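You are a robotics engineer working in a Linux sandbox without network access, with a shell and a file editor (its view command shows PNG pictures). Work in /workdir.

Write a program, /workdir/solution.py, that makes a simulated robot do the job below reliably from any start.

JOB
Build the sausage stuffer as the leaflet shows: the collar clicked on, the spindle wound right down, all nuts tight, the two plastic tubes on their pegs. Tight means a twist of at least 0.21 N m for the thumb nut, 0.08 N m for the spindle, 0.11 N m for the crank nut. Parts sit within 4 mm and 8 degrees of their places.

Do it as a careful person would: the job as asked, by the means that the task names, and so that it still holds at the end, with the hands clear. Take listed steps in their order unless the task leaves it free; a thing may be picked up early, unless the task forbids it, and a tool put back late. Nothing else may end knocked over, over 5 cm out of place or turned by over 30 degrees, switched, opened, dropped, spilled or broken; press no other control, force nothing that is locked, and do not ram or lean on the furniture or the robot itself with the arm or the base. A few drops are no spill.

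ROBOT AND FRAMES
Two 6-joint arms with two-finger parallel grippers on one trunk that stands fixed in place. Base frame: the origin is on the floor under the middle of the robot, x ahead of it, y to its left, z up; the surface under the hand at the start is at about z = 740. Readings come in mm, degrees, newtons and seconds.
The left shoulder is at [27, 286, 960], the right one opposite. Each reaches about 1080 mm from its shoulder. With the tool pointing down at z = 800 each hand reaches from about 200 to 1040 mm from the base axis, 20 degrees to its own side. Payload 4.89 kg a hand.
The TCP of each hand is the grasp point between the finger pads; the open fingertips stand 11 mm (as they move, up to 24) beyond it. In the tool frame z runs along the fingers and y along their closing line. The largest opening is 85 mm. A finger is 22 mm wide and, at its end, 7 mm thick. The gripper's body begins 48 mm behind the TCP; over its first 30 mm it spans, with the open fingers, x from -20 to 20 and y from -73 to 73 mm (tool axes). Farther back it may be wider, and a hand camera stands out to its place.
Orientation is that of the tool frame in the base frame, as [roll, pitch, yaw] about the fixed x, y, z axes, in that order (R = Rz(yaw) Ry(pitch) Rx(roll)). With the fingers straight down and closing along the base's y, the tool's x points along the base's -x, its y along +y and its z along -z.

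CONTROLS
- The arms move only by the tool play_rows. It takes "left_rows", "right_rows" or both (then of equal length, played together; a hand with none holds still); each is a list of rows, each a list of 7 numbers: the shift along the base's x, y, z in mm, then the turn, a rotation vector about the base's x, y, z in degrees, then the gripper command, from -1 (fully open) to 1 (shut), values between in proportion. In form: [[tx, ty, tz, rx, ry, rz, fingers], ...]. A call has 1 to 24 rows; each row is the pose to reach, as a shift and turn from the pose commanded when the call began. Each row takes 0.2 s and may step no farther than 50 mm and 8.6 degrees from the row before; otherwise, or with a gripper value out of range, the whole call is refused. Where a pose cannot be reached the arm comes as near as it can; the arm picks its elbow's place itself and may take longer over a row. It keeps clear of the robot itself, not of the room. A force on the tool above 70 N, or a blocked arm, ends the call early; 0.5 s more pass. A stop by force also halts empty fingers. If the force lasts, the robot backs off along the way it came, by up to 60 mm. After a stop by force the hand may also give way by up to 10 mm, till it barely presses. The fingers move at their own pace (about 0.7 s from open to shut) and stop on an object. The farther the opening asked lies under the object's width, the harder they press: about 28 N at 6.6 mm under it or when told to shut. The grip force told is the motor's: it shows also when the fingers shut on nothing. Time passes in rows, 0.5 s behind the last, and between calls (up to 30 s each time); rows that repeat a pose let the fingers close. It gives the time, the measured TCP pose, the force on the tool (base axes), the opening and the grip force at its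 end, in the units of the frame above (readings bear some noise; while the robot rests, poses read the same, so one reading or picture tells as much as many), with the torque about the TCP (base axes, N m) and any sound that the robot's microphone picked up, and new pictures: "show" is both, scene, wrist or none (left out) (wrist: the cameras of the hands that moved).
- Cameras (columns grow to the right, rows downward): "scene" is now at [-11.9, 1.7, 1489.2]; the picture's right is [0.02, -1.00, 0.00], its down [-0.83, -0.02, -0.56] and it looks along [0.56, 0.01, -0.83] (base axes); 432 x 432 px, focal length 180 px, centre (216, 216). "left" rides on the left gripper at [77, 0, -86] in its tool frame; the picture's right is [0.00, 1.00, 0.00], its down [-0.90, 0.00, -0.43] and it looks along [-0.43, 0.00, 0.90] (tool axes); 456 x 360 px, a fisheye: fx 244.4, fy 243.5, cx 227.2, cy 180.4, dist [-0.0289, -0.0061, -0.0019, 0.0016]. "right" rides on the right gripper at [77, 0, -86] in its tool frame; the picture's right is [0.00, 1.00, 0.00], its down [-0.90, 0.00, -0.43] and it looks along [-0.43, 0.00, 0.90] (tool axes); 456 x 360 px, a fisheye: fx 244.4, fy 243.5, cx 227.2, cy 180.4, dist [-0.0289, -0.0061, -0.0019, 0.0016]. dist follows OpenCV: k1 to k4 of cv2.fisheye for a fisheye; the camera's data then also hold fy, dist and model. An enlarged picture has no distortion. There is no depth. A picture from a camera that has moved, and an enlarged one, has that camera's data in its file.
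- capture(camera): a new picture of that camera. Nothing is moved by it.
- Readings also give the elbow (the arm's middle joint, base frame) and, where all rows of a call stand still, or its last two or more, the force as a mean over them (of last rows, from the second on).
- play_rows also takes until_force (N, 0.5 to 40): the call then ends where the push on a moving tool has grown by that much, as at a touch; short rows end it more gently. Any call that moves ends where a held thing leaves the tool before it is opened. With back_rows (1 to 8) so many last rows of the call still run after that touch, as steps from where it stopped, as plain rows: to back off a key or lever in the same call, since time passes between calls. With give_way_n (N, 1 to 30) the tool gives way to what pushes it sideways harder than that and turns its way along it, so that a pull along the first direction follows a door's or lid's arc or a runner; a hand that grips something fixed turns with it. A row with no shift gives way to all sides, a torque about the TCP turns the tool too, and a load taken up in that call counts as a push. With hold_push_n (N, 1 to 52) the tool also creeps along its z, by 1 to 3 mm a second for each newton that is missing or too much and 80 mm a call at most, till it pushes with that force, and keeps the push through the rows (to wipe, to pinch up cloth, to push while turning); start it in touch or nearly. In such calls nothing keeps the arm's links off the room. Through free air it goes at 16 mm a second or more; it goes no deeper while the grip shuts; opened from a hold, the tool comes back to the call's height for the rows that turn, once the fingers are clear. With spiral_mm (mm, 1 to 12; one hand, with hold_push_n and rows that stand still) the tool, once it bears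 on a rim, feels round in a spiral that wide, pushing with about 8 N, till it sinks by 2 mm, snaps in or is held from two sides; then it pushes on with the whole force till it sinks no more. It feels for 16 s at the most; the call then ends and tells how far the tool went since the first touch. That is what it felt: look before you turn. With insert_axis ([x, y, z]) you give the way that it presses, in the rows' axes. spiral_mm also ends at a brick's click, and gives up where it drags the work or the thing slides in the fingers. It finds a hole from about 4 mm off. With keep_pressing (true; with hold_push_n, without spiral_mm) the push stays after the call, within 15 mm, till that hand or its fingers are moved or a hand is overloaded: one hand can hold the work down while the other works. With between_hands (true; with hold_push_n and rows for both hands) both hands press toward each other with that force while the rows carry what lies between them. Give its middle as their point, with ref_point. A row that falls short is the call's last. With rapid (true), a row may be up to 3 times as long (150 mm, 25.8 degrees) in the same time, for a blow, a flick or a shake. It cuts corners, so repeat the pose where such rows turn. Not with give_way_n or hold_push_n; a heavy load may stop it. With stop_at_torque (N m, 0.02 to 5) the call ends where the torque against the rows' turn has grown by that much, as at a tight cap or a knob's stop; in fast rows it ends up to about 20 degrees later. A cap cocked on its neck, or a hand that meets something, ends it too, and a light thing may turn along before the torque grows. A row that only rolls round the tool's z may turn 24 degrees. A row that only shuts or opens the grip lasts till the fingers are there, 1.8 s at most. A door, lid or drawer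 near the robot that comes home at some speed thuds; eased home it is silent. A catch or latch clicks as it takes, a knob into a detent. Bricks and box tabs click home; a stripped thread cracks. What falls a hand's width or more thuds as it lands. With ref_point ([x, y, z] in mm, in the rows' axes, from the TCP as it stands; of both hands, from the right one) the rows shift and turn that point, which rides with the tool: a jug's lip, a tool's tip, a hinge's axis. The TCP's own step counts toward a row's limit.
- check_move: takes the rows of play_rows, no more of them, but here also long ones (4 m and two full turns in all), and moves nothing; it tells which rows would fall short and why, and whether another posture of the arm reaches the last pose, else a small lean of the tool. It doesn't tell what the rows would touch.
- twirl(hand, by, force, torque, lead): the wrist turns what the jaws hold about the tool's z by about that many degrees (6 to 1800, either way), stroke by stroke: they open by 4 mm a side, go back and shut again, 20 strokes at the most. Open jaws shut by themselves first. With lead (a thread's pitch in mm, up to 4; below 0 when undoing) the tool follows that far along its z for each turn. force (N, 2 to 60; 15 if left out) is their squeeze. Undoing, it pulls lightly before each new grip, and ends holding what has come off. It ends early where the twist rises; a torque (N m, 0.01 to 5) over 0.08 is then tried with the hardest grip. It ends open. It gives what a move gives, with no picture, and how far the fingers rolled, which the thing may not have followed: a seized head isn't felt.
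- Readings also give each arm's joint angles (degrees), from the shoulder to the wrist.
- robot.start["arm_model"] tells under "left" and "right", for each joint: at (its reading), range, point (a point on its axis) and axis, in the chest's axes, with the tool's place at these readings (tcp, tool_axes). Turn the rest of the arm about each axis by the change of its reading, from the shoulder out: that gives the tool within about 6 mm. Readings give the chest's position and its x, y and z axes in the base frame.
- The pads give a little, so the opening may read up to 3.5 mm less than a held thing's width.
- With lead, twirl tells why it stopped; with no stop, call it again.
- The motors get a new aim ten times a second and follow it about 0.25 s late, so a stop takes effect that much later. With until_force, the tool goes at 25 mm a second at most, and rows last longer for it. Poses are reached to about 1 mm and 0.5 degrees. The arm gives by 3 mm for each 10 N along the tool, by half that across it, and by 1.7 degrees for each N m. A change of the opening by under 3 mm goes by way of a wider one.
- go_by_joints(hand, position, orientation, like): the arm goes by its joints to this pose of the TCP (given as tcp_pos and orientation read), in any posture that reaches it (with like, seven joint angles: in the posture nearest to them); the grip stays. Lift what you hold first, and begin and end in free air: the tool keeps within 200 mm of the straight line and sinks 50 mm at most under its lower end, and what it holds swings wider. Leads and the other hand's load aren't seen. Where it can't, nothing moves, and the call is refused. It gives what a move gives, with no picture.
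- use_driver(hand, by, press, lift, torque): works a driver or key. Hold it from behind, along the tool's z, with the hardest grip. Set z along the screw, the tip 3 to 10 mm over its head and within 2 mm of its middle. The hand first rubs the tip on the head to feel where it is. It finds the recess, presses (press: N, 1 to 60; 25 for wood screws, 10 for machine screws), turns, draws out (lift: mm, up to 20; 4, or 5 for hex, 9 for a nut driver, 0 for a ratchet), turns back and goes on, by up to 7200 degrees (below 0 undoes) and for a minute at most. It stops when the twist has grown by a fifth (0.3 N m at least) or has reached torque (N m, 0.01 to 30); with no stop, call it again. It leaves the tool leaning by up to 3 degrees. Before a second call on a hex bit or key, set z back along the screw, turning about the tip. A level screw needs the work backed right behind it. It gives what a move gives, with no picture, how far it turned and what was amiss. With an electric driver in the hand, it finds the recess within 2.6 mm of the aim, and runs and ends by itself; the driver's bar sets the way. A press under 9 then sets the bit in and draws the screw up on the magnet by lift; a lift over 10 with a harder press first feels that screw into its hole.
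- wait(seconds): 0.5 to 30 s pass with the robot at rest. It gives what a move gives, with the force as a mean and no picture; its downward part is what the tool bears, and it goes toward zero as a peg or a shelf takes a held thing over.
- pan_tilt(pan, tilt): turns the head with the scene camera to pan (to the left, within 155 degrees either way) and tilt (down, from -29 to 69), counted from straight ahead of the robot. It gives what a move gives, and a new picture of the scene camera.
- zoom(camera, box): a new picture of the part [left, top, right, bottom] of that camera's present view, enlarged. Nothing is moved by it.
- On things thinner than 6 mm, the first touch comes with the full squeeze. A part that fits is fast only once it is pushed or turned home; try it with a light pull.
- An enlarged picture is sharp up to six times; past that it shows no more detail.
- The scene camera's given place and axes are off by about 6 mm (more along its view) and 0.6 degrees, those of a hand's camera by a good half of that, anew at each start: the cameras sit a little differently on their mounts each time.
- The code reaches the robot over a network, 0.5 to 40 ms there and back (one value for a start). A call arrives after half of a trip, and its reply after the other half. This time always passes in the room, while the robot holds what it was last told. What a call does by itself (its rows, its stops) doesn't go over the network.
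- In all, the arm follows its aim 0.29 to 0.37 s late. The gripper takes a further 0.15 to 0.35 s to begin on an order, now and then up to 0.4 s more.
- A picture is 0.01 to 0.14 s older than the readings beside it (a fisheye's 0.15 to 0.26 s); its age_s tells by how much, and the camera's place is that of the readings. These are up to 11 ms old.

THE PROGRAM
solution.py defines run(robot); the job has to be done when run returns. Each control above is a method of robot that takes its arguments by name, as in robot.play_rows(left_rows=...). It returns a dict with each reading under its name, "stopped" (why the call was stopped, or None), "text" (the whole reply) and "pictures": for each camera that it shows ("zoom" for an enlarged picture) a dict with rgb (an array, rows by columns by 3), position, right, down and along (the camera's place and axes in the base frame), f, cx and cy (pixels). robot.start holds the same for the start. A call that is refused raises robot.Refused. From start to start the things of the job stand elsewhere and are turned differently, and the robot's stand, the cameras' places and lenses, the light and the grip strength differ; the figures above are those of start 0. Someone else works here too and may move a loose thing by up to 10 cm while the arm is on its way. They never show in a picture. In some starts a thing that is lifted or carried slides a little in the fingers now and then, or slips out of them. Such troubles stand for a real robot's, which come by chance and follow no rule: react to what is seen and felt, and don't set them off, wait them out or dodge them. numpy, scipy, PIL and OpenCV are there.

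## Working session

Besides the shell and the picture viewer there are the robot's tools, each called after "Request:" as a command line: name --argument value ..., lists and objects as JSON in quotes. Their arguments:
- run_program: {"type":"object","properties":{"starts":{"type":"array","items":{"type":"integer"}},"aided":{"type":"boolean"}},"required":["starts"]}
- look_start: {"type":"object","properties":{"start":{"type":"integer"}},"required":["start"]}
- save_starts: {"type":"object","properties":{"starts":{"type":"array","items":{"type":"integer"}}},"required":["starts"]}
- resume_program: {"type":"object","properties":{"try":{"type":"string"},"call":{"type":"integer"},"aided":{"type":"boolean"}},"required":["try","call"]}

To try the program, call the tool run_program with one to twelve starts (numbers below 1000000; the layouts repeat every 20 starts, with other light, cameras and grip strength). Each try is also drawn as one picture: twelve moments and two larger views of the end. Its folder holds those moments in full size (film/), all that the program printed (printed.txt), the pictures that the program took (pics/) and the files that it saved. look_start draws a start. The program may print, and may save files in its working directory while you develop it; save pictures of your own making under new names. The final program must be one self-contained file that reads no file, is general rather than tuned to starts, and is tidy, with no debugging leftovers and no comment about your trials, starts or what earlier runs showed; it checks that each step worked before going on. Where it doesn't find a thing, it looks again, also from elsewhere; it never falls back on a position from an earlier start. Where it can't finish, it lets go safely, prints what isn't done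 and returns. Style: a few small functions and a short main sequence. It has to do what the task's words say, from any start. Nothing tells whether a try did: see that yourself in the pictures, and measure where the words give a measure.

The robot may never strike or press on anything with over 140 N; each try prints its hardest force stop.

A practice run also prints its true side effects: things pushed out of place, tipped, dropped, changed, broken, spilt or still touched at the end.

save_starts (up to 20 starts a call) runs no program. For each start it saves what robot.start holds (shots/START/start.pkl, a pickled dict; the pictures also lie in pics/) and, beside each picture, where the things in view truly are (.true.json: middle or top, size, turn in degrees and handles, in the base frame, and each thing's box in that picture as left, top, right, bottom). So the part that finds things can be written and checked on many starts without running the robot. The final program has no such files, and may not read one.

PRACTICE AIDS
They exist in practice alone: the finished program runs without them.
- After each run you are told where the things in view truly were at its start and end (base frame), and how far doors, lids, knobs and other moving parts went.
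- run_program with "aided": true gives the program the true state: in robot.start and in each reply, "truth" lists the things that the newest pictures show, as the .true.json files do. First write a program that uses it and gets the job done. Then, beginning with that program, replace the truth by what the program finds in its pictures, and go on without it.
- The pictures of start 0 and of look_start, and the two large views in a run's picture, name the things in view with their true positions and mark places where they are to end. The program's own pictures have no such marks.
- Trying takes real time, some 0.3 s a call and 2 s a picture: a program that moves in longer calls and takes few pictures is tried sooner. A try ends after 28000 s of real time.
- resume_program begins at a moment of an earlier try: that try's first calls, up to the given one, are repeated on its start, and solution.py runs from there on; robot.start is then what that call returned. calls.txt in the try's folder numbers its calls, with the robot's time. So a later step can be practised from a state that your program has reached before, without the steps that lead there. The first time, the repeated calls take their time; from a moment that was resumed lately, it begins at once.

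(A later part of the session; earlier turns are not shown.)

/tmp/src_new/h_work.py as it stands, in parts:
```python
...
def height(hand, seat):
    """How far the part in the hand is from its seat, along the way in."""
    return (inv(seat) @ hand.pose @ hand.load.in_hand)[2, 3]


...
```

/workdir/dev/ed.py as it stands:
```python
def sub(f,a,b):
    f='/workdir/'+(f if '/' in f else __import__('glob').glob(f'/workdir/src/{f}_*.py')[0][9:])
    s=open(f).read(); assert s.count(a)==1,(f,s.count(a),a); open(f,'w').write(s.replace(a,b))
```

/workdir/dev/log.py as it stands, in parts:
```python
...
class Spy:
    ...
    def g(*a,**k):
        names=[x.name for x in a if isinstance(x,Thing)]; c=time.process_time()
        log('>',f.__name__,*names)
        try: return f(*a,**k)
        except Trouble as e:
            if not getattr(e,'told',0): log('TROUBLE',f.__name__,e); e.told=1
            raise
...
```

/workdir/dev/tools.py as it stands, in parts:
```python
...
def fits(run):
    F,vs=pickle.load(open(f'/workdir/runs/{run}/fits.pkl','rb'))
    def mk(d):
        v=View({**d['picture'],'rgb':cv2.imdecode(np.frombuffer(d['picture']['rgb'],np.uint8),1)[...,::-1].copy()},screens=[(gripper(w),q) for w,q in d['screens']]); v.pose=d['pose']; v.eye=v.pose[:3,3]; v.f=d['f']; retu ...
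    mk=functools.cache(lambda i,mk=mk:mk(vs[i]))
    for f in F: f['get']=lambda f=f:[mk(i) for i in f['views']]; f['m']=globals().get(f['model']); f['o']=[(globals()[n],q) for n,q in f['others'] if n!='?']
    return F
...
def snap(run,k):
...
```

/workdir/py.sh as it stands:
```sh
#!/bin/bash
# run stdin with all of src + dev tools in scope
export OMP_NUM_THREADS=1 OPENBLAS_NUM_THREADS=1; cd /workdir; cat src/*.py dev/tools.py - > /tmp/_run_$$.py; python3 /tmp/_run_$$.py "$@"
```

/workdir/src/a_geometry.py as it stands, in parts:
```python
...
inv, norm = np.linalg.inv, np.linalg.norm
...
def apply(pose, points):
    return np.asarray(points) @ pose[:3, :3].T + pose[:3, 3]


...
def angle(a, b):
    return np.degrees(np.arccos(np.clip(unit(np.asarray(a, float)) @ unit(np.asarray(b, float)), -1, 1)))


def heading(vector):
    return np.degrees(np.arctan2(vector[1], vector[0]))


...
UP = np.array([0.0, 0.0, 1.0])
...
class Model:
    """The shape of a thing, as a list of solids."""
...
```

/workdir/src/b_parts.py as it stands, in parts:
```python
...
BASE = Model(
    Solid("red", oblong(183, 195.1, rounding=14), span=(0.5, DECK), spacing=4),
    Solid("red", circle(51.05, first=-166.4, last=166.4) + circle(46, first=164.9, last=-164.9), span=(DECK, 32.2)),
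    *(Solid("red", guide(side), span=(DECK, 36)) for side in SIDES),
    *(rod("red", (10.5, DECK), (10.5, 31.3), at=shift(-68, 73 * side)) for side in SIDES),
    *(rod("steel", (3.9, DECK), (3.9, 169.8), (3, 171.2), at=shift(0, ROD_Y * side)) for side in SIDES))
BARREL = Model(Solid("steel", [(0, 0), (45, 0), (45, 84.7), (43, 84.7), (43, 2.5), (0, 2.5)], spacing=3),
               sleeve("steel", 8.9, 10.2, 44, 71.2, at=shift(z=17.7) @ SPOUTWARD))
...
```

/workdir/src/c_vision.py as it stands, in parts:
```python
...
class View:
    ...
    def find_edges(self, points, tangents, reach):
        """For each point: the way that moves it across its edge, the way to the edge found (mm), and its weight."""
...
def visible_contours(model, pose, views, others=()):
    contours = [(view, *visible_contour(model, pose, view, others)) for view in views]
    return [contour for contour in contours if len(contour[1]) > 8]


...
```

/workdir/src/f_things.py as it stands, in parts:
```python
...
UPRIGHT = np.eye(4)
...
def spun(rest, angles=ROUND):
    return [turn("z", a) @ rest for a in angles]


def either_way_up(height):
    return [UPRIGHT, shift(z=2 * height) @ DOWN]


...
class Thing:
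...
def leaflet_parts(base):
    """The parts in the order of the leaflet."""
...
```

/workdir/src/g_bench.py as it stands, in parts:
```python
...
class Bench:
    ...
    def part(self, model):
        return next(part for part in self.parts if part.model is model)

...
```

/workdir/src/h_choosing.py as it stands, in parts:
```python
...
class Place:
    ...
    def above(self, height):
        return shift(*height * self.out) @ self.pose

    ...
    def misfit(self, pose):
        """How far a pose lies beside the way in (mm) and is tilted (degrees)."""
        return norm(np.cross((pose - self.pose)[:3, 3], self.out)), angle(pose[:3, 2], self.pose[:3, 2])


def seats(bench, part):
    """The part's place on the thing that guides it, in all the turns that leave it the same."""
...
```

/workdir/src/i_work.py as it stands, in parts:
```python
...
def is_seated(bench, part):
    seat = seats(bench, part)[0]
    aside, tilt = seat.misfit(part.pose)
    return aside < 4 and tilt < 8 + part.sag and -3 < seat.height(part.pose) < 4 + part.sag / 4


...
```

View /workdir/v/a.png

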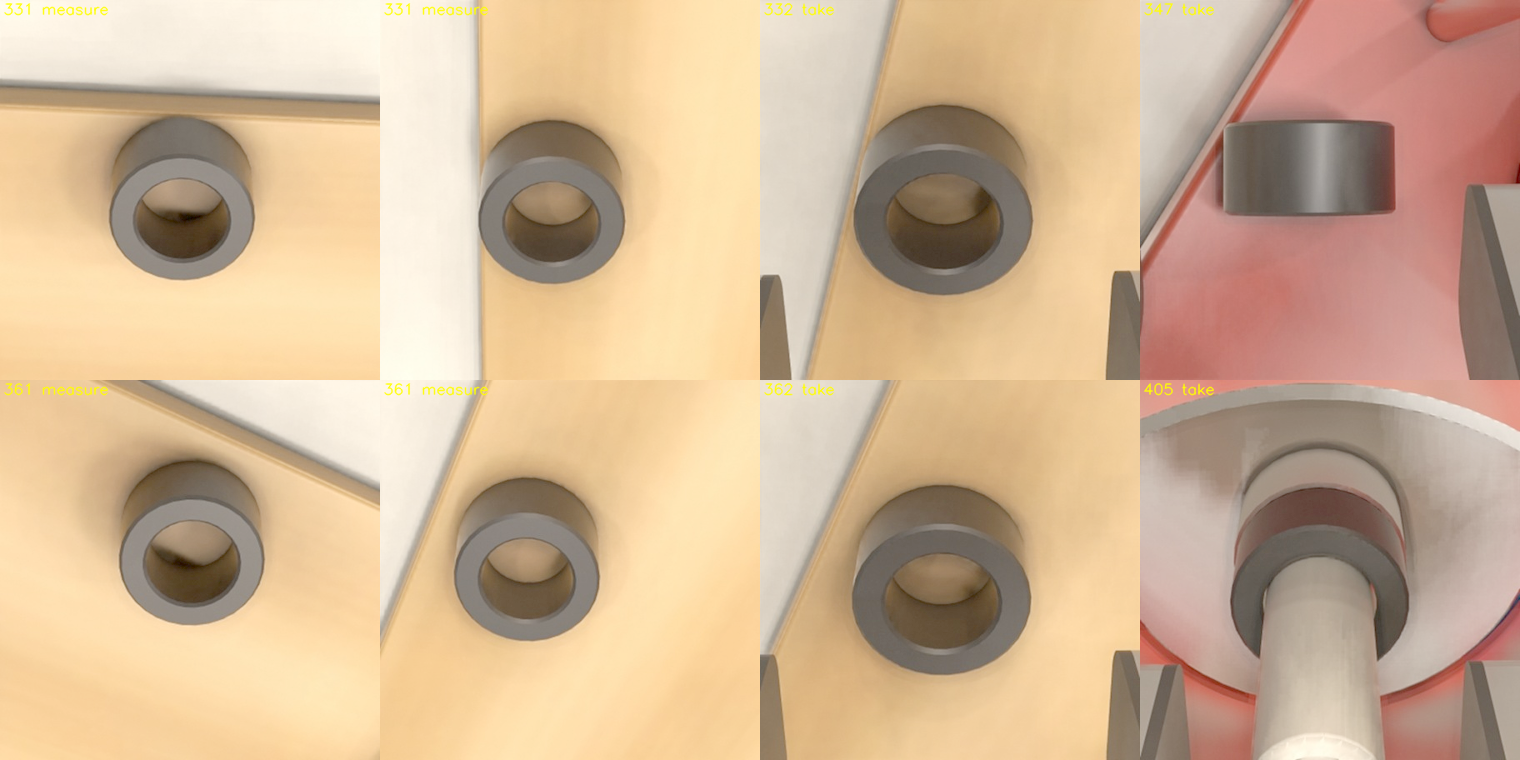

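```bash
cd /workdir && for r in runs/*/; do f=$r/log.txt; [ -f $f ] || continue; t=$(grep "take COLLAR" $f | awk '{printf "%s ",$NF}'); [ -z "$t" ] && continue; n=$(grep -c "heard.*snap" $f); big=$(echo $t | tr ' ' '\n' | awk '$1>40' | wc -l); if [ $big -gt 0 -o $n -ne 1 ]; then echo "$r tilts $t snaps $n $(grep -E '(done|FAILED) collar' $f | cut -c12-60)"; fi; done; grep -h "heard" runs/03*/log.txt | sed 's/.*\(heard.*\)/\1/' | cut -c1-80 | sort | uniq -c | sort -rn | head; python3 -c "
import json,glob
for s in (1,7,5):
    for f in glob.glob(f'shots/{s}/**/*scene*.true.json',recursive=True):
        d=json.load(open(f)); d=d if isinstance(d,list) else d.get('things',d)
        for t in d:
            if 'collar' in str(t): print(t)
"
```

```text
runs/035_start8/ tilts 1.4 1.2  snaps 0  FAILED collar [0.4 0.5 1. ] tilt 2.7 322s cpu 98
runs/037_start1/ tilts 1.6 1.5 91.5 91.5 1.5 1.4 0.0  snaps 0  FAILED collar [0. 0. 0.] tilt 0.0 279s cpu 33
runs/037_start15/ tilts 1.3 1.5  snaps 0 
runs/037_start6/ tilts 1.4 1.4 0.0  snaps 0  FAILED collar [ 0.  -0.  -4.2] tilt 0.0 588s cpu
     35 heard: thud
     14 heard: snap stopped in row 8 (left hand): the force on the tool changed by as mu
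     14 heard: snap stopped in row 7 (left hand): the force on the tool changed by as mu
      7 heard: snap stopped in row 2 (left hand): it sank and bears again, or is held fr
      2 heard: thud, thud
      2 heard: snap stopped in row 9 (left hand): the force on the tool changed by as mu
      2 heard: snap stopped in row 11 (left hand): the force on the tool changed by as m
      1 heard: thud, thud, thud
      1 heard: thud stopped in row 8 (right hand): the held thing left the tool; the com
      1 heard: thud stopped in row 7 (left hand): the held thing left the tool; the comm
{'name': 'stem collar', 'centre': [476.0, 86.0, 755.0], 'size': [27.0, 26.0, 14.0], 'yaw': -15.0, 'tilt': 0, 'foot_top_z': [748.0, 762.0], 'box': [183, 254, 190, 261]}
{'name': 'stem collar', 'centre': [364.0, 291.0, 751.0], 'size': [27.0, 26.0, 14.0], 'yaw': -129.0, 'tilt': 22, 'foot_top_z': [738.0, 765.0]}
{'name': 'stem collar', 'centre': [401.0, 209.0, 747.0], 'size': [27.0, 26.0, 14.0], 'yaw': -162.0, 'tilt': 0, 'foot_top_z': [740.0, 754.0], 'box': [152, 238, 160, 246]}
```

```bash
cd /workdir; for f in runs/0[0-3]*/log.txt; do awk -v f=$f '/=====/{p=$5" "$6} /FORCED/{skip=1} /TROUBLE.*(slipped|left the tool)/{ if(!skip) print p; skip=0}' $f; done | sort | uniq -c | sort -rn; ls -d runs/0[0-3]*/ | wc -l; ls -l --time-style=full-iso runs/036_start14 | cut -c30-; grep -c . runs/036_start14/calls.txt; head -3 runs/036_start14/log.txt | cut -c1-100; sed -n '/FORCED DROP collar/,$p' runs/037_start15/log.txt | grep "fit#" | cut -c1-130 | head -18; cat dev.py | head -30
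```

```text
      6 seal plate
      6 barrel 
      5 steel tube
      5 fork 
      4 thumb nut
      4 piston 
      4 bridge 
      3 spindle 
      3 seal 
      2 washer 
      2 spacer 
      2 crank 
      2 black tube
      1 crank nut
      1 collar 
180

612 1970-01-01 00:00:00.000000000 +0000 calls.txt
096 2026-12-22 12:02:48.257575826 +0000 film
955 1970-01-01 00:00:00.000000000 +0000 film.png
105 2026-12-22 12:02:18.744756509 +0000 fits.pkl
640 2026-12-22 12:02:18.737577152 +0000 log.txt
096 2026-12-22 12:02:17.946091698 +0000 pics
135 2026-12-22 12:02:18.746729138 +0000 printed.txt
225 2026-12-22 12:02:18.746729138 +0000 snaps.pkl
146 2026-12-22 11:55:02.385706329 +0000 solution.py
180
   0    0.0 prepared cpu 1 rss 139
   0    0.0 ===== 0 barrel
   0    0.0 > locate barrel
 359  628.1 fit#279 measure COLLAR sup 0.41 moved [ 0.6 -0.9 -2.9 -1.6 -5.7 -3.8] at [ 569.3 -140.5  791.7] tilt 5.9
 359  628.1 fit#280 measure COLLAR sup 0.43 moved [ 0.4 -0.1 -5.   0.8 -0.9  0.6] at [ 569.2 -139.7  793.6] tilt 1.2
 359  628.1 fit#281 measure COLLAR sup 0.41 moved [ 0.4 -0.1 -6.1  0.6 -0.2  0.2] at [ 569.2 -139.7  793.5] tilt 0.7
 359  628.1 fit#282 measure COLLAR sup 0.30 moved [-1.  -0.9 -3.5 -3.1  5.7 -0. ] at [ 567.8 -140.5  799.1] tilt 6.5
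 359  628.1 fit#283 measure COLLAR sup 0.49 moved [ 0.7 -0.8 -2.3  1.8 -6.6 -5.5] at [ 569.8 -140.1  789.6] tilt 9.9
 359  628.1 fit#284 measure COLLAR sup 0.53 moved [-0.1  0.2  0.   1.3  0.4 -1.7] at [ 569.7 -139.9  789.7] tilt 9.4
 359  628.1 fit#285 measure COLLAR sup 0.45 moved [ 0.5  0.  -0.8  1.6 -1.  -2. ] at [ 570.8 -140.1  785.9] tilt 10.8
 359  628.1 fit#286 measure COLLAR sup 0.55 moved [ 0.   0.2 -1.   1.5  0.2 -1.6] at [ 569.3 -139.9  791.6] tilt 9.7
 371  653.1 fit#287 measure COLLAR sup 0.44 moved [ 0.8 -1.  -3.  -0.9 -7.8 -2.4] at [ 569.5 -140.6  791.5] tilt 7.9
 371  653.1 fit#288 measure COLLAR sup 0.44 moved [ 0.5 -0.2 -6.2  3.1 -3.5 -1. ] at [ 569.2 -139.8  792.4] tilt 4.7
 371  653.1 fit#289 measure COLLAR sup 0.44 moved [ 0.5 -0.2 -7.   3.3 -3.1  0. ] at [ 569.2 -139.8  792.6] tilt 4.5
 371  653.1 fit#290 measure COLLAR sup 0.39 moved [-0.3 -1.2 -4.3 -3.8  1.  -1.7] at [ 568.4 -140.8  798.3] tilt 3.9
 371  653.1 fit#291 measure COLLAR sup 0.52 moved [ 1.2 -0.9 -2.7  1.3 -9.4 -3.7] at [ 570.  -140.5  789. ] tilt 9.5
 371  653.1 fit#292 measure COLLAR sup 0.54 moved [ 0.   0.1  0.2  0.5 -0.2 -0.4] at [ 570.  -140.4  789.2] tilt 9.8
 371  653.1 fit#293 measure COLLAR sup 0.49 moved [-0.3 -0.   0.6 -0.3  1.   0.3] at [ 570.2 -140.4  786.6] tilt 8.5
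 371  653.1 fit#294 measure COLLAR sup 0.54 moved [ 0.2  0.2 -0.8  1.3 -0.8 -0.1] at [ 569.6 -140.3  791.2] tilt 10.5
 383  677.8 fit#295 measure COLLAR sup 0.38 moved [ 0.7 -0.5 -3.4  0.4 -3.8 -1.8] at [ 569.5 -140.1  791.2] tilt 3.8
 383  677.8 fit#296 measure COLLAR sup 0.42 moved [ 0.5 -0.4 -5.3 -0.2 -1.8 -0.7] at [ 569.3 -140.   793.3] tilt 1.8
#!/usr/bin/env python3
"""dev.py [first=K] [last=K] [skip=(..)] [resume=RUN] [extra=file]: instrumented solution.py"""
import sys,glob,pickle,base64,zlib
import numpy as np
from scipy.spatial.transform import Rotation
opt=dict(a.split('=') for a in sys.argv[1:]); resume=opt.pop('resume',None); extra=opt.pop('extra',None)
opt={k:eval(v) for k,v in opt.items()}
if resume:
    s=pickle.load(open(f'/workdir/runs/{resume}/snaps.pkl','rb'))[opt['first']]; st=s['start']; mount={}
    for n in ('left','right'):
        T=np.eye(4); T[:3,3]=st[n+'_tcp_pos']; T[:3,:3]=Rotation.from_euler('xyz',st[n+'_orientation'],degrees=True).as_matrix()
        p=st['pictures'][n]; C=np.eye(4); C[:3,3]=p['position']; C[:3,:3]=Rotation.from_matrix(np.column_stack([p['right'],p['down'],p['along']])).as_matrix()
        mount[n]=np.linalg.inv(T)@C
    opt.update(state=s['state'],arm_model=st['arm_model'],mount=mount,lens=st['pictures'],call=s['n']); print('resume at call',s['n'])
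text=''.join(open(f).read() for f in sorted(glob.glob('/workdir/src/*.py')))
if extra: text+='\n\n'+open(extra).read()
text+=f'\n\nimport pickle,base64,zlib\nOPT=pickle.loads(zlib.decompress(base64.b64decode({base64.b64encode(zlib.compress(pickle.dumps(opt)))!r})))\n'+open('/workdir/dev/log.py').read()
open('/workdir/solution.py','w').write(text); compile(text,'solution.py','exec'); print(len(text.splitlines()),'lines')
```

```bash
cd /workdir && cp -r src src_037 && python3 - <<'EOF'
import sys; sys.path.insert(0,'dev')
from ed import sub
sub('h','''        return norm(np.cross((pose - self.pose)[:3, 3], self.out)), angle(pose[:3, 2], self.pose[:3, 2])
''','''        return norm(np.cross((pose - self.pose)[:3, 3], self.out)), angle(pose[:3, 2], self.pose[:3, 2])

    def twist(self, pose):
        return abs(heading(pose[:3, 0] @ self.pose[:3, :3]))
''')
sub('i','''    for place in sorted(places, key=lambda place: angle(place.pose[:3, 0], pose[:3, 0])):
        aside, tilt = place.misfit(pose)
        if place.final and aside < 6 and tilt < 15 and -5 < place.height(pose) < place.entry - 2:
            return place
''','''    for place in sorted((place for place in places if place.final), key=lambda place: place.twist(pose)):
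        aside, tilt = place.misfit(pose)
        if aside < 6 and max(tilt, place.twist(pose)) < 15 and -5 < place.height(pose) < place.entry - 2:
            return place
''')
sub('i','''def near_seat(bench, part, pose):
    """Guesses at the pose of a part that was last seen at or above its place; none if it was seen elsewhere."""
    seat = min(seats(bench, part), key=lambda place: angle(place.pose[:3, 0], pose[:3, 0]))
    if seat.misfit(pose)[0] < 30 and -5 < seat.height(pose) < (np.inf if part.pose is None else seat.entry):
        return [seat.above(height) for height in np.unique([0, 4, 8, seat.drop])]
''','''def nearest_seat(bench, part, pose):
    return min(seats(bench, part), key=lambda seat: seat.twist(pose))


def near_seat(bench, part, pose):
    """Guesses at the pose of a part that was last seen at or above its place; none if it was seen elsewhere."""
    seat, lost = nearest_seat(bench, part, pose), part.pose is None
    if seat.misfit(pose)[0] < 30 and -5 < seat.height(pose) < (np.inf if lost else seat.entry):
        return [seat.above(height) for height in np.unique([0, 4, 8, seat.drop, (seat.entry - 5) * lost])]
''')
sub('i','''    seat = seats(bench, part)[0]
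    aside, tilt = seat.misfit(part.pose)
    return aside < 4 and tilt < 8 + part.sag and -3 < seat.height(part.pose) < 4 + part.sag / 4
''','''    seat = nearest_seat(bench, part, part.pose)
    aside, tilt = seat.misfit(part.pose)
    return (aside < 4 and tilt < 8 + part.sag and seat.twist(part.pose) < 10 + 3 * part.sag
            and -3 < seat.height(part.pose) < 4 + part.sag / 4)
''')
sub('f','''                  guises=spun(UPRIGHT, range(0, 360, 4)), detail=Model(BARREL.solids[1]),
''','''                  guises=[guise for way in either_way_up(42.35) for guise in spun(way, range(0, 360, 4))],
                  detail=Model(BARREL.solids[1]),
''')
EOF
grep -n "def heading" -A3 src/a_geometry.py; grep -n "def visible_contour" -A22 src/c_vision.py | cut -d- -f2- | head -50
./py.sh <<'EOF'
import os,collections
T=collections.defaultdict(list)
for run in sorted(os.listdir('/workdir/runs')):
    if run[:3]<'025' or not os.path.exists(f'/workdir/runs/{run}/snaps.pkl'): continue
    S=pickle.load(open(f'/workdir/runs/{run}/snaps.pkl','rb'))
    for k in S:
        if k==0: continue
        try: b=snap(run,k)
        except Exception as e: continue
        p=b.parts[k-1]
        if p.placed and p.pose is not None:
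            T[p.name].append((nearest_seat(b,p,p.pose).twist(p.pose),is_seated(b,p)))
for n,v in T.items(): print(n,len(v),'max twist %.1f'%max(a for a,_ in v),'seated',sum(s for _,s in v))
EOF
```

```text
64:def heading(vector):
65-    return np.degrees(np.arctan2(vector[1], vector[0]))
66-
67-
86:def visible_contour(model, pose, view, others=(), most=600):
    """The model's edge points that the view shows, in the model's own frame."""
    points, tangents = model.contour(pose, view.eye)
    chosen = np.flatnonzero(view.frames(view.project(points)))
    chosen = chosen[::len(chosen) // (2 * most) + 1]
    chosen = chosen[view.shows(points[chosen], [(model, pose), *others])]
    return apply(inv(pose), points[chosen]), tangents[chosen] @ pose[:3, :3]


95:def visible_contours(model, pose, views, others=()):
    contours = [(view, *visible_contour(model, pose, view, others)) for view in views]
    return [contour for contour in contours if len(contour[1]) > 8]


def lever(points, across, pivot):
    """How a small shift (mm) and turn about the pivot (degrees) move the points across their edges."""
    return np.hstack([across, np.radians(np.cross(points - pivot, across))])


def fit(model, pose, views, others=(), slack=FREE, reaches=(3, 1.5, 0.8, 0.4), axes=np.eye(3)):
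    """Moves a model onto the edges in the views; `slack` is how far it may stray along and about `axes`.

    Returns its pose and the share of its edges that were found.
    """
    start, both = pose, np.kron(np.eye(2), axes)
    stiffness = both @ np.diag(1 / slack ** 2) @ both.T
    for reach in reaches:
        contours, weights = visible_contours(model, pose, views, others), []
        for _ in range(3 if contours else 0):
            matrix, pull, weights = stiffness.copy(), stiffness @ step_to(pose, start), []
            for view, points, tangents in contours:
                points = apply(pose, points)
barrel 79 max twist 28.2 seated 78
steel tube 77 max twist 6.2 seated 77
fork 76 max twist 0.7 seated 76
piston 74 max twist 7.3 seated 74
seal 73 max twist 7.3 seated 73
seal plate 71 max twist 7.0 seated 71
collar 67 max twist 5.1 seated 67
spacer 127 max twist 1.3 seated 127
bridge 63 max twist 0.5 seated 63
washer 124 max twist 2.8 seated 124
thumb nut 122 max twist 4.4 seated 122
spindle 61 max twist 7.2 seated 61
crank 61 max twist 5.3 seated 61
crank nut 60 max twist 5.4 seated 60
white tube 59 max twist 2.6 seated 59
```

```bash
cd /workdir && ./py.sh <<'EOF'
import os,collections
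out=[]
for run in sorted(os.listdir('/workdir/runs')):
    if run[:3]<'015' or not os.path.exists(f'/workdir/runs/{run}/snaps.pkl'): continue
    try: b=snap(run,1)
    except Exception as e: continue
    p=b.parts[0]
    if p.placed: out.append((round(nearest_seat(b,p,p.pose).twist(p.pose),1),run))
print(sorted(out)[::-1][:8])
EOF
sed -n '1,/===== 1/p' runs/035_start14/log.txt | grep -E "fit#.*measure|done|FAILED" | tail -5 | cut -c1-130
```

```text
[(np.float64(28.2), '030_start432'), (np.float64(4.4), '031_start432'), (np.float64(3.4), '021_start2'), (np.float64(2.2), '026_start216'), (np.float64(2.1), '030_start443'), (np.float64(2.0), '037_start16'), (np.float64(1.9), '026_start209'), (np.float64(1.8), '030_start438')]
 218  430.4 fit#77 measure BARREL sup 0.54 moved [-0.4  0.8  0.1 -0.1  0.8  0. ] at [ 574.7 -211.8  818.6] tilt 102.9
 218  430.4 fit#78 measure BARREL sup 0.55 moved [ 0.   0.   0.   0.  -0.1  0. ] at [ 574.7 -211.8  818.7] tilt 102.9
 218  430.4 fit#79 measure BARREL sup 0.41 moved [-0.8  2.  -0.9  0.2 -1.1 -0.1] at [ 574.8 -212.6  818.4] tilt 103.0
 218  430.4 fit#80 measure BARREL sup 0.21 moved [ 0.2 -0.9 -0.9  2.1 -0.8  0.2] at [ 574.1 -209.9  817.1] tilt 101.1
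 223  441.6 FAILED barrel [ 10.  -48.6  63.1] tilt 102.9 345s cpu 48
```

```bash
cd /workdir && python3 - <<'EOF'
import sys; sys.path.insert(0,'dev')
from ed import sub
sub('i','''    return (aside < 4 and tilt < 8 + part.sag and seat.twist(part.pose) < 10 + 3 * part.sag
            and -3 < seat.height(part.pose) < 4 + part.sag / 4)
''','''    straight = tilt < 8 + part.sag and seat.twist(part.pose) < 15
    return straight and aside < 4 and -3 < seat.height(part.pose) < 4 + part.sag / 4
''')
EOF
cat dev/each.sh; cat > dev/t_barrel.py <<'EOF'
import os
part=leaflet_parts(Thing('base',BASE))[0]
for run in sorted(os.listdir('/workdir/runs')):
    if not run.startswith(sys.argv[1]) or not os.path.exists(f'/workdir/runs/{run}/fits.pkl'): continue
    F=fits(run); seen=set(); line=[]
    for k,f in reversed(list(enumerate(F))):
        if f['model'] in('BARREL','BODY') and f['caller'] in('measure','find') and tuple(f['views']) not in seen:
            same=[g for g in F if g['model']==f['model'] and tuple(g['views'])==tuple(f['views'])][-3:]
            seen.add(tuple(f['views'])); f=max(same,key=lambda g:g['support'])
            if f['support']<.3: continue
            views=f['get']()
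            def ev(g):
                return sum((v.find_edges(apply(g,p),t@g[:3,:3].T,1)[2]-.3).sum() for v,p,t in visible_contours(part.detail,g,views,[(part.model,g),*f['o']]))
            e=np.array([ev(f['pose']@c) for c in part.guises]).reshape(2,-1).max(1)
            line.append(f"{k}{f['caller'][0]} t{angle(f['pose'][:3,2],UP):.0f} {e[0]:.0f}/{e[1]:.0f}{' FLIP' if e[1]>e[0] else ''}")
    print(run,' | '.join(line[::-1]),flush=True)
    if hasattr(fits,'cache_clear'): fits.cache_clear()
EOF
time timeout 550 dev/each.sh dev/t_barrel.py 037 035 033 032 030 036
```

```text
#!/bin/bash
# each.sh script run... : one process a run, two at a time
cd /workdir; s=$1; shift; printf '%s\n' "$@" | xargs -P2 -I{} bash -c "timeout 200 ./py.sh {} < $s 2>&1 | tail -40"
035_start0 5f t2 38/-24 | 26m t0 45/-9 | 44m t0 52/10
035_start11 5f t1 44/-0 | 26m t0 56/-5 | 29f t0 8/-25 | 33m t0 44/-8 | 51m t0 53/-3
035_start12 5f t2 36/-20 | 26m t0 43/-16 | 29f t0 24/-28 | 33m t0 64/-8 | 135m t0 7/-7
035_start13 5f t2 34/-29 | 26m t0 45/-10 | 40m t0 48/-9 | 58m t0 51/0
035_start14 5f t2 30/-16 | 26m t0 49/4 | 36f t104 0/28 FLIP | 40m t103 0/24 FLIP | 44m t104 0/22 FLIP | 48m t103 0/19 FLIP | 52m t103 0/25 FLIP | 56m t103 1/23 FLIP | 60m t103 0/14 FLIP | 64m t103 0/25 FLIP | 68m t103 2/22 FLIP | 72m t103 0/14 FLIP | 76m t103 0/31 FLIP | 80m t103 1/24 FLIP
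035_start18 5f t1 79/-19 | 26m t0 52/-9 | 44m t0 51/16
035_start19 5f t1 35/-8 | 26m t0 52/-0 | 40m t0 53/-2 | 58m t0 49/7
035_start2 5f t2 18/-30 | 26m t0 43/-7 | 40m t0 36/-9 | 58m t0 42/-2
035_start4 5f t1 53/-2 | 26m t0 53/5 | 40m t0 52/1 | 43f t0 42/-24 | 47m t0 73/-10 | 65m t0 64/-6
035_start8 5f t1 4/-3 | 26m t0 34/1 | 34m t0 73/-1 | 43m t0 59/-2
037_start1 5f t1 40/1 | 26m t0 41/-11 | 35m t19 43/-9 | 53m t0 53/-7
037_start10 5f t1 57/-7 | 26m t0 53/11 | 40m t0 52/6 | 55m t89 6/2 | 62m t90 10/7 | 69m t90 7/7 | 76m t89 8/13 FLIP | 84f t90 7/15 FLIP | 89m t90 9/7
037_start12 5f t2 26/-20 | 26m t0 42/-15 | 36f t16 17/-18 | 40m t16 11/-15 | 58m t0 7/-4
037_start15 5f t1 36/-28 | 26m t0 40/-7 | 34m t0 40/-8 | 43m t0 47/-7
037_start16 5f t1 64/-2 | 26m t0 60/-7 | 42f t7 16/-22 | 46m t6 18/-14 | 64m t0 45/-6
037_start3 5f t1 45/-9 | 26m t0 47/-10 | 29f t0 55/-8 | 33m t0 58/-11 | 51m t0 52/-3
037_start5 5f t2 59/-17 | 26m t0 66/-4 | 48f t92 0/1 FLIP | 54f t8 0/10 FLIP | 58m t7 9/0 | 161m t5 62/-4 | 171m t5 70/2 | 182f t5 61/-10 | 186m t5 62/0 | 196m t5 67/-4 | 205m t5 61/-2
037_start6 5f t1 47/-21 | 26m t0 49/-13 | 40m t0 53/-10 | 43f t0 40/-20 | 47m t0 79/-8 | 65m t0 60/-2
037_start7 5f t1 30/-27 | 26m t0 32/-12 | 29f t0 44/-26 | 33m t0 67/-6 | 36f t9 34/-19 | 40m t9 41/-9 | 58m t0 48/-1
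037_start9 5f t1 50/-21 | 26m t0 66/-0 | 42f t91 3/83 FLIP | 47m t90 2/59 FLIP | 60m t106 0/16 FLIP | 66m t106 0/21 FLIP | 84m t106 1/22 FLIP | 88m t106 14/22 FLIP | 94m t106 0/29 FLIP
033_start520 5f t2 18/-24 | 26m t0 39/-10 | 44m t0 41/3
033_start523 5f t1 69/-17 | 27m t0 61/-7 | 45m t0 52/7
033_start528 5f t1 5/-2 | 26m t0 33/4 | 44m t0 59/6
033_start529 5f t1 46/-19 | 26m t0 45/0 | 44m t0 56/3
033_start530 5f t1 28/-17 | 26m t0 64/8 | 44m t0 50/19
033_start532 5f t1 27/-20 | 26m t0 48/-16 | 44m t0 13/6
033_start533 5f t1 42/-22 | 26m t0 43/-11 | 40m t0 39/-7 | 58m t0 47/11
033_start534 5f t1 66/2 | 26m t0 58/7 | 44m t0 50/6
033_start538 5f t1 83/-16 | 26m t0 54/-9 | 44m t0 54/17
033_start539 5f t1 50/-11 | 26m t0 53/1 | 29f t2 19/-14 | 33m t2 32/-6 | 51m t0 63/-0
032_start501 5f t1 59/-1 | 26m t0 62/-11 | 44m t0 51/13
032_start502 5f t1 35/-29 | 26m t0 39/-8 | 44m t0 56/9
032_start504 5f t1 29/-9 | 26m t0 38/4 | 40m t0 35/7 | 58m t0 45/8
032_start505 5f t1 47/-15 | 26m t0 51/-2 | 44m t0 47/16
032_start506 5f t1 48/-18 | 26m t0 46/-14 | 29f t0 48/-6 | 33m t0 48/-4 | 51m t0 50/-4
032_start507 5f t1 42/-13 | 26m t0 65/-10 | 44m t0 51/1
032_start511 5f t1 51/7 | 26m t0 44/-6 | 44m t0 46/13
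032_start515 5f t1 38/-20 | 26m t0 69/-6 | 44m t0 58/8
032_start516 5f t1 36/-20 | 26m t0 50/-7 | 44m t0 40/3
032_start517 5f t2 13/-25 | 26m t0 58/-4 | 40m t0 39/-9 | 59m t0 36/18
036_start14 12m t89 13/6 | 119m t2 31/-0 | 122f t0 17/-22 | 126m t0 47/-7 | 144m t0 38/-4
030_start420 5f t1 51/-26 | 26m t0 62/-6 | 128m t0 52/22
030_start428 5f t1 5/-1 | 26m t0 30/1 | 44m t0 47/5
030_start429 5f t1 41/-24 | 26m t0 54/-3 | 44m t0 44/10
030_start430 5f t1 52/-15 | 26m t0 45/-0 | 44m t0 51/18
030_start432 5f t2 6/-25 | 26m t0 40/-15 | 44m t0 13/-3
030_start433 5f t2 35/-27 | 26m t0 57/-8 | 44m t0 46/5
030_start434 5f t1 52/5 | 26m t0 53/11 | 40m t0 45/9 | 58m t0 58/8
030_start438 5f t1 50/-14 | 26m t0 63/-9 | 44m t0 56/18
030_start439 5f t2 36/-10 | 26m t0 45/-2 | 40m t0 43/-2 | 58m t0 51/9
030_start443 5f t1 35/-16 | 26m t0 58/-10 | 44m t0 54/19
real	3m59.847s
user	7m27.462s
sys	0m2.987s
```

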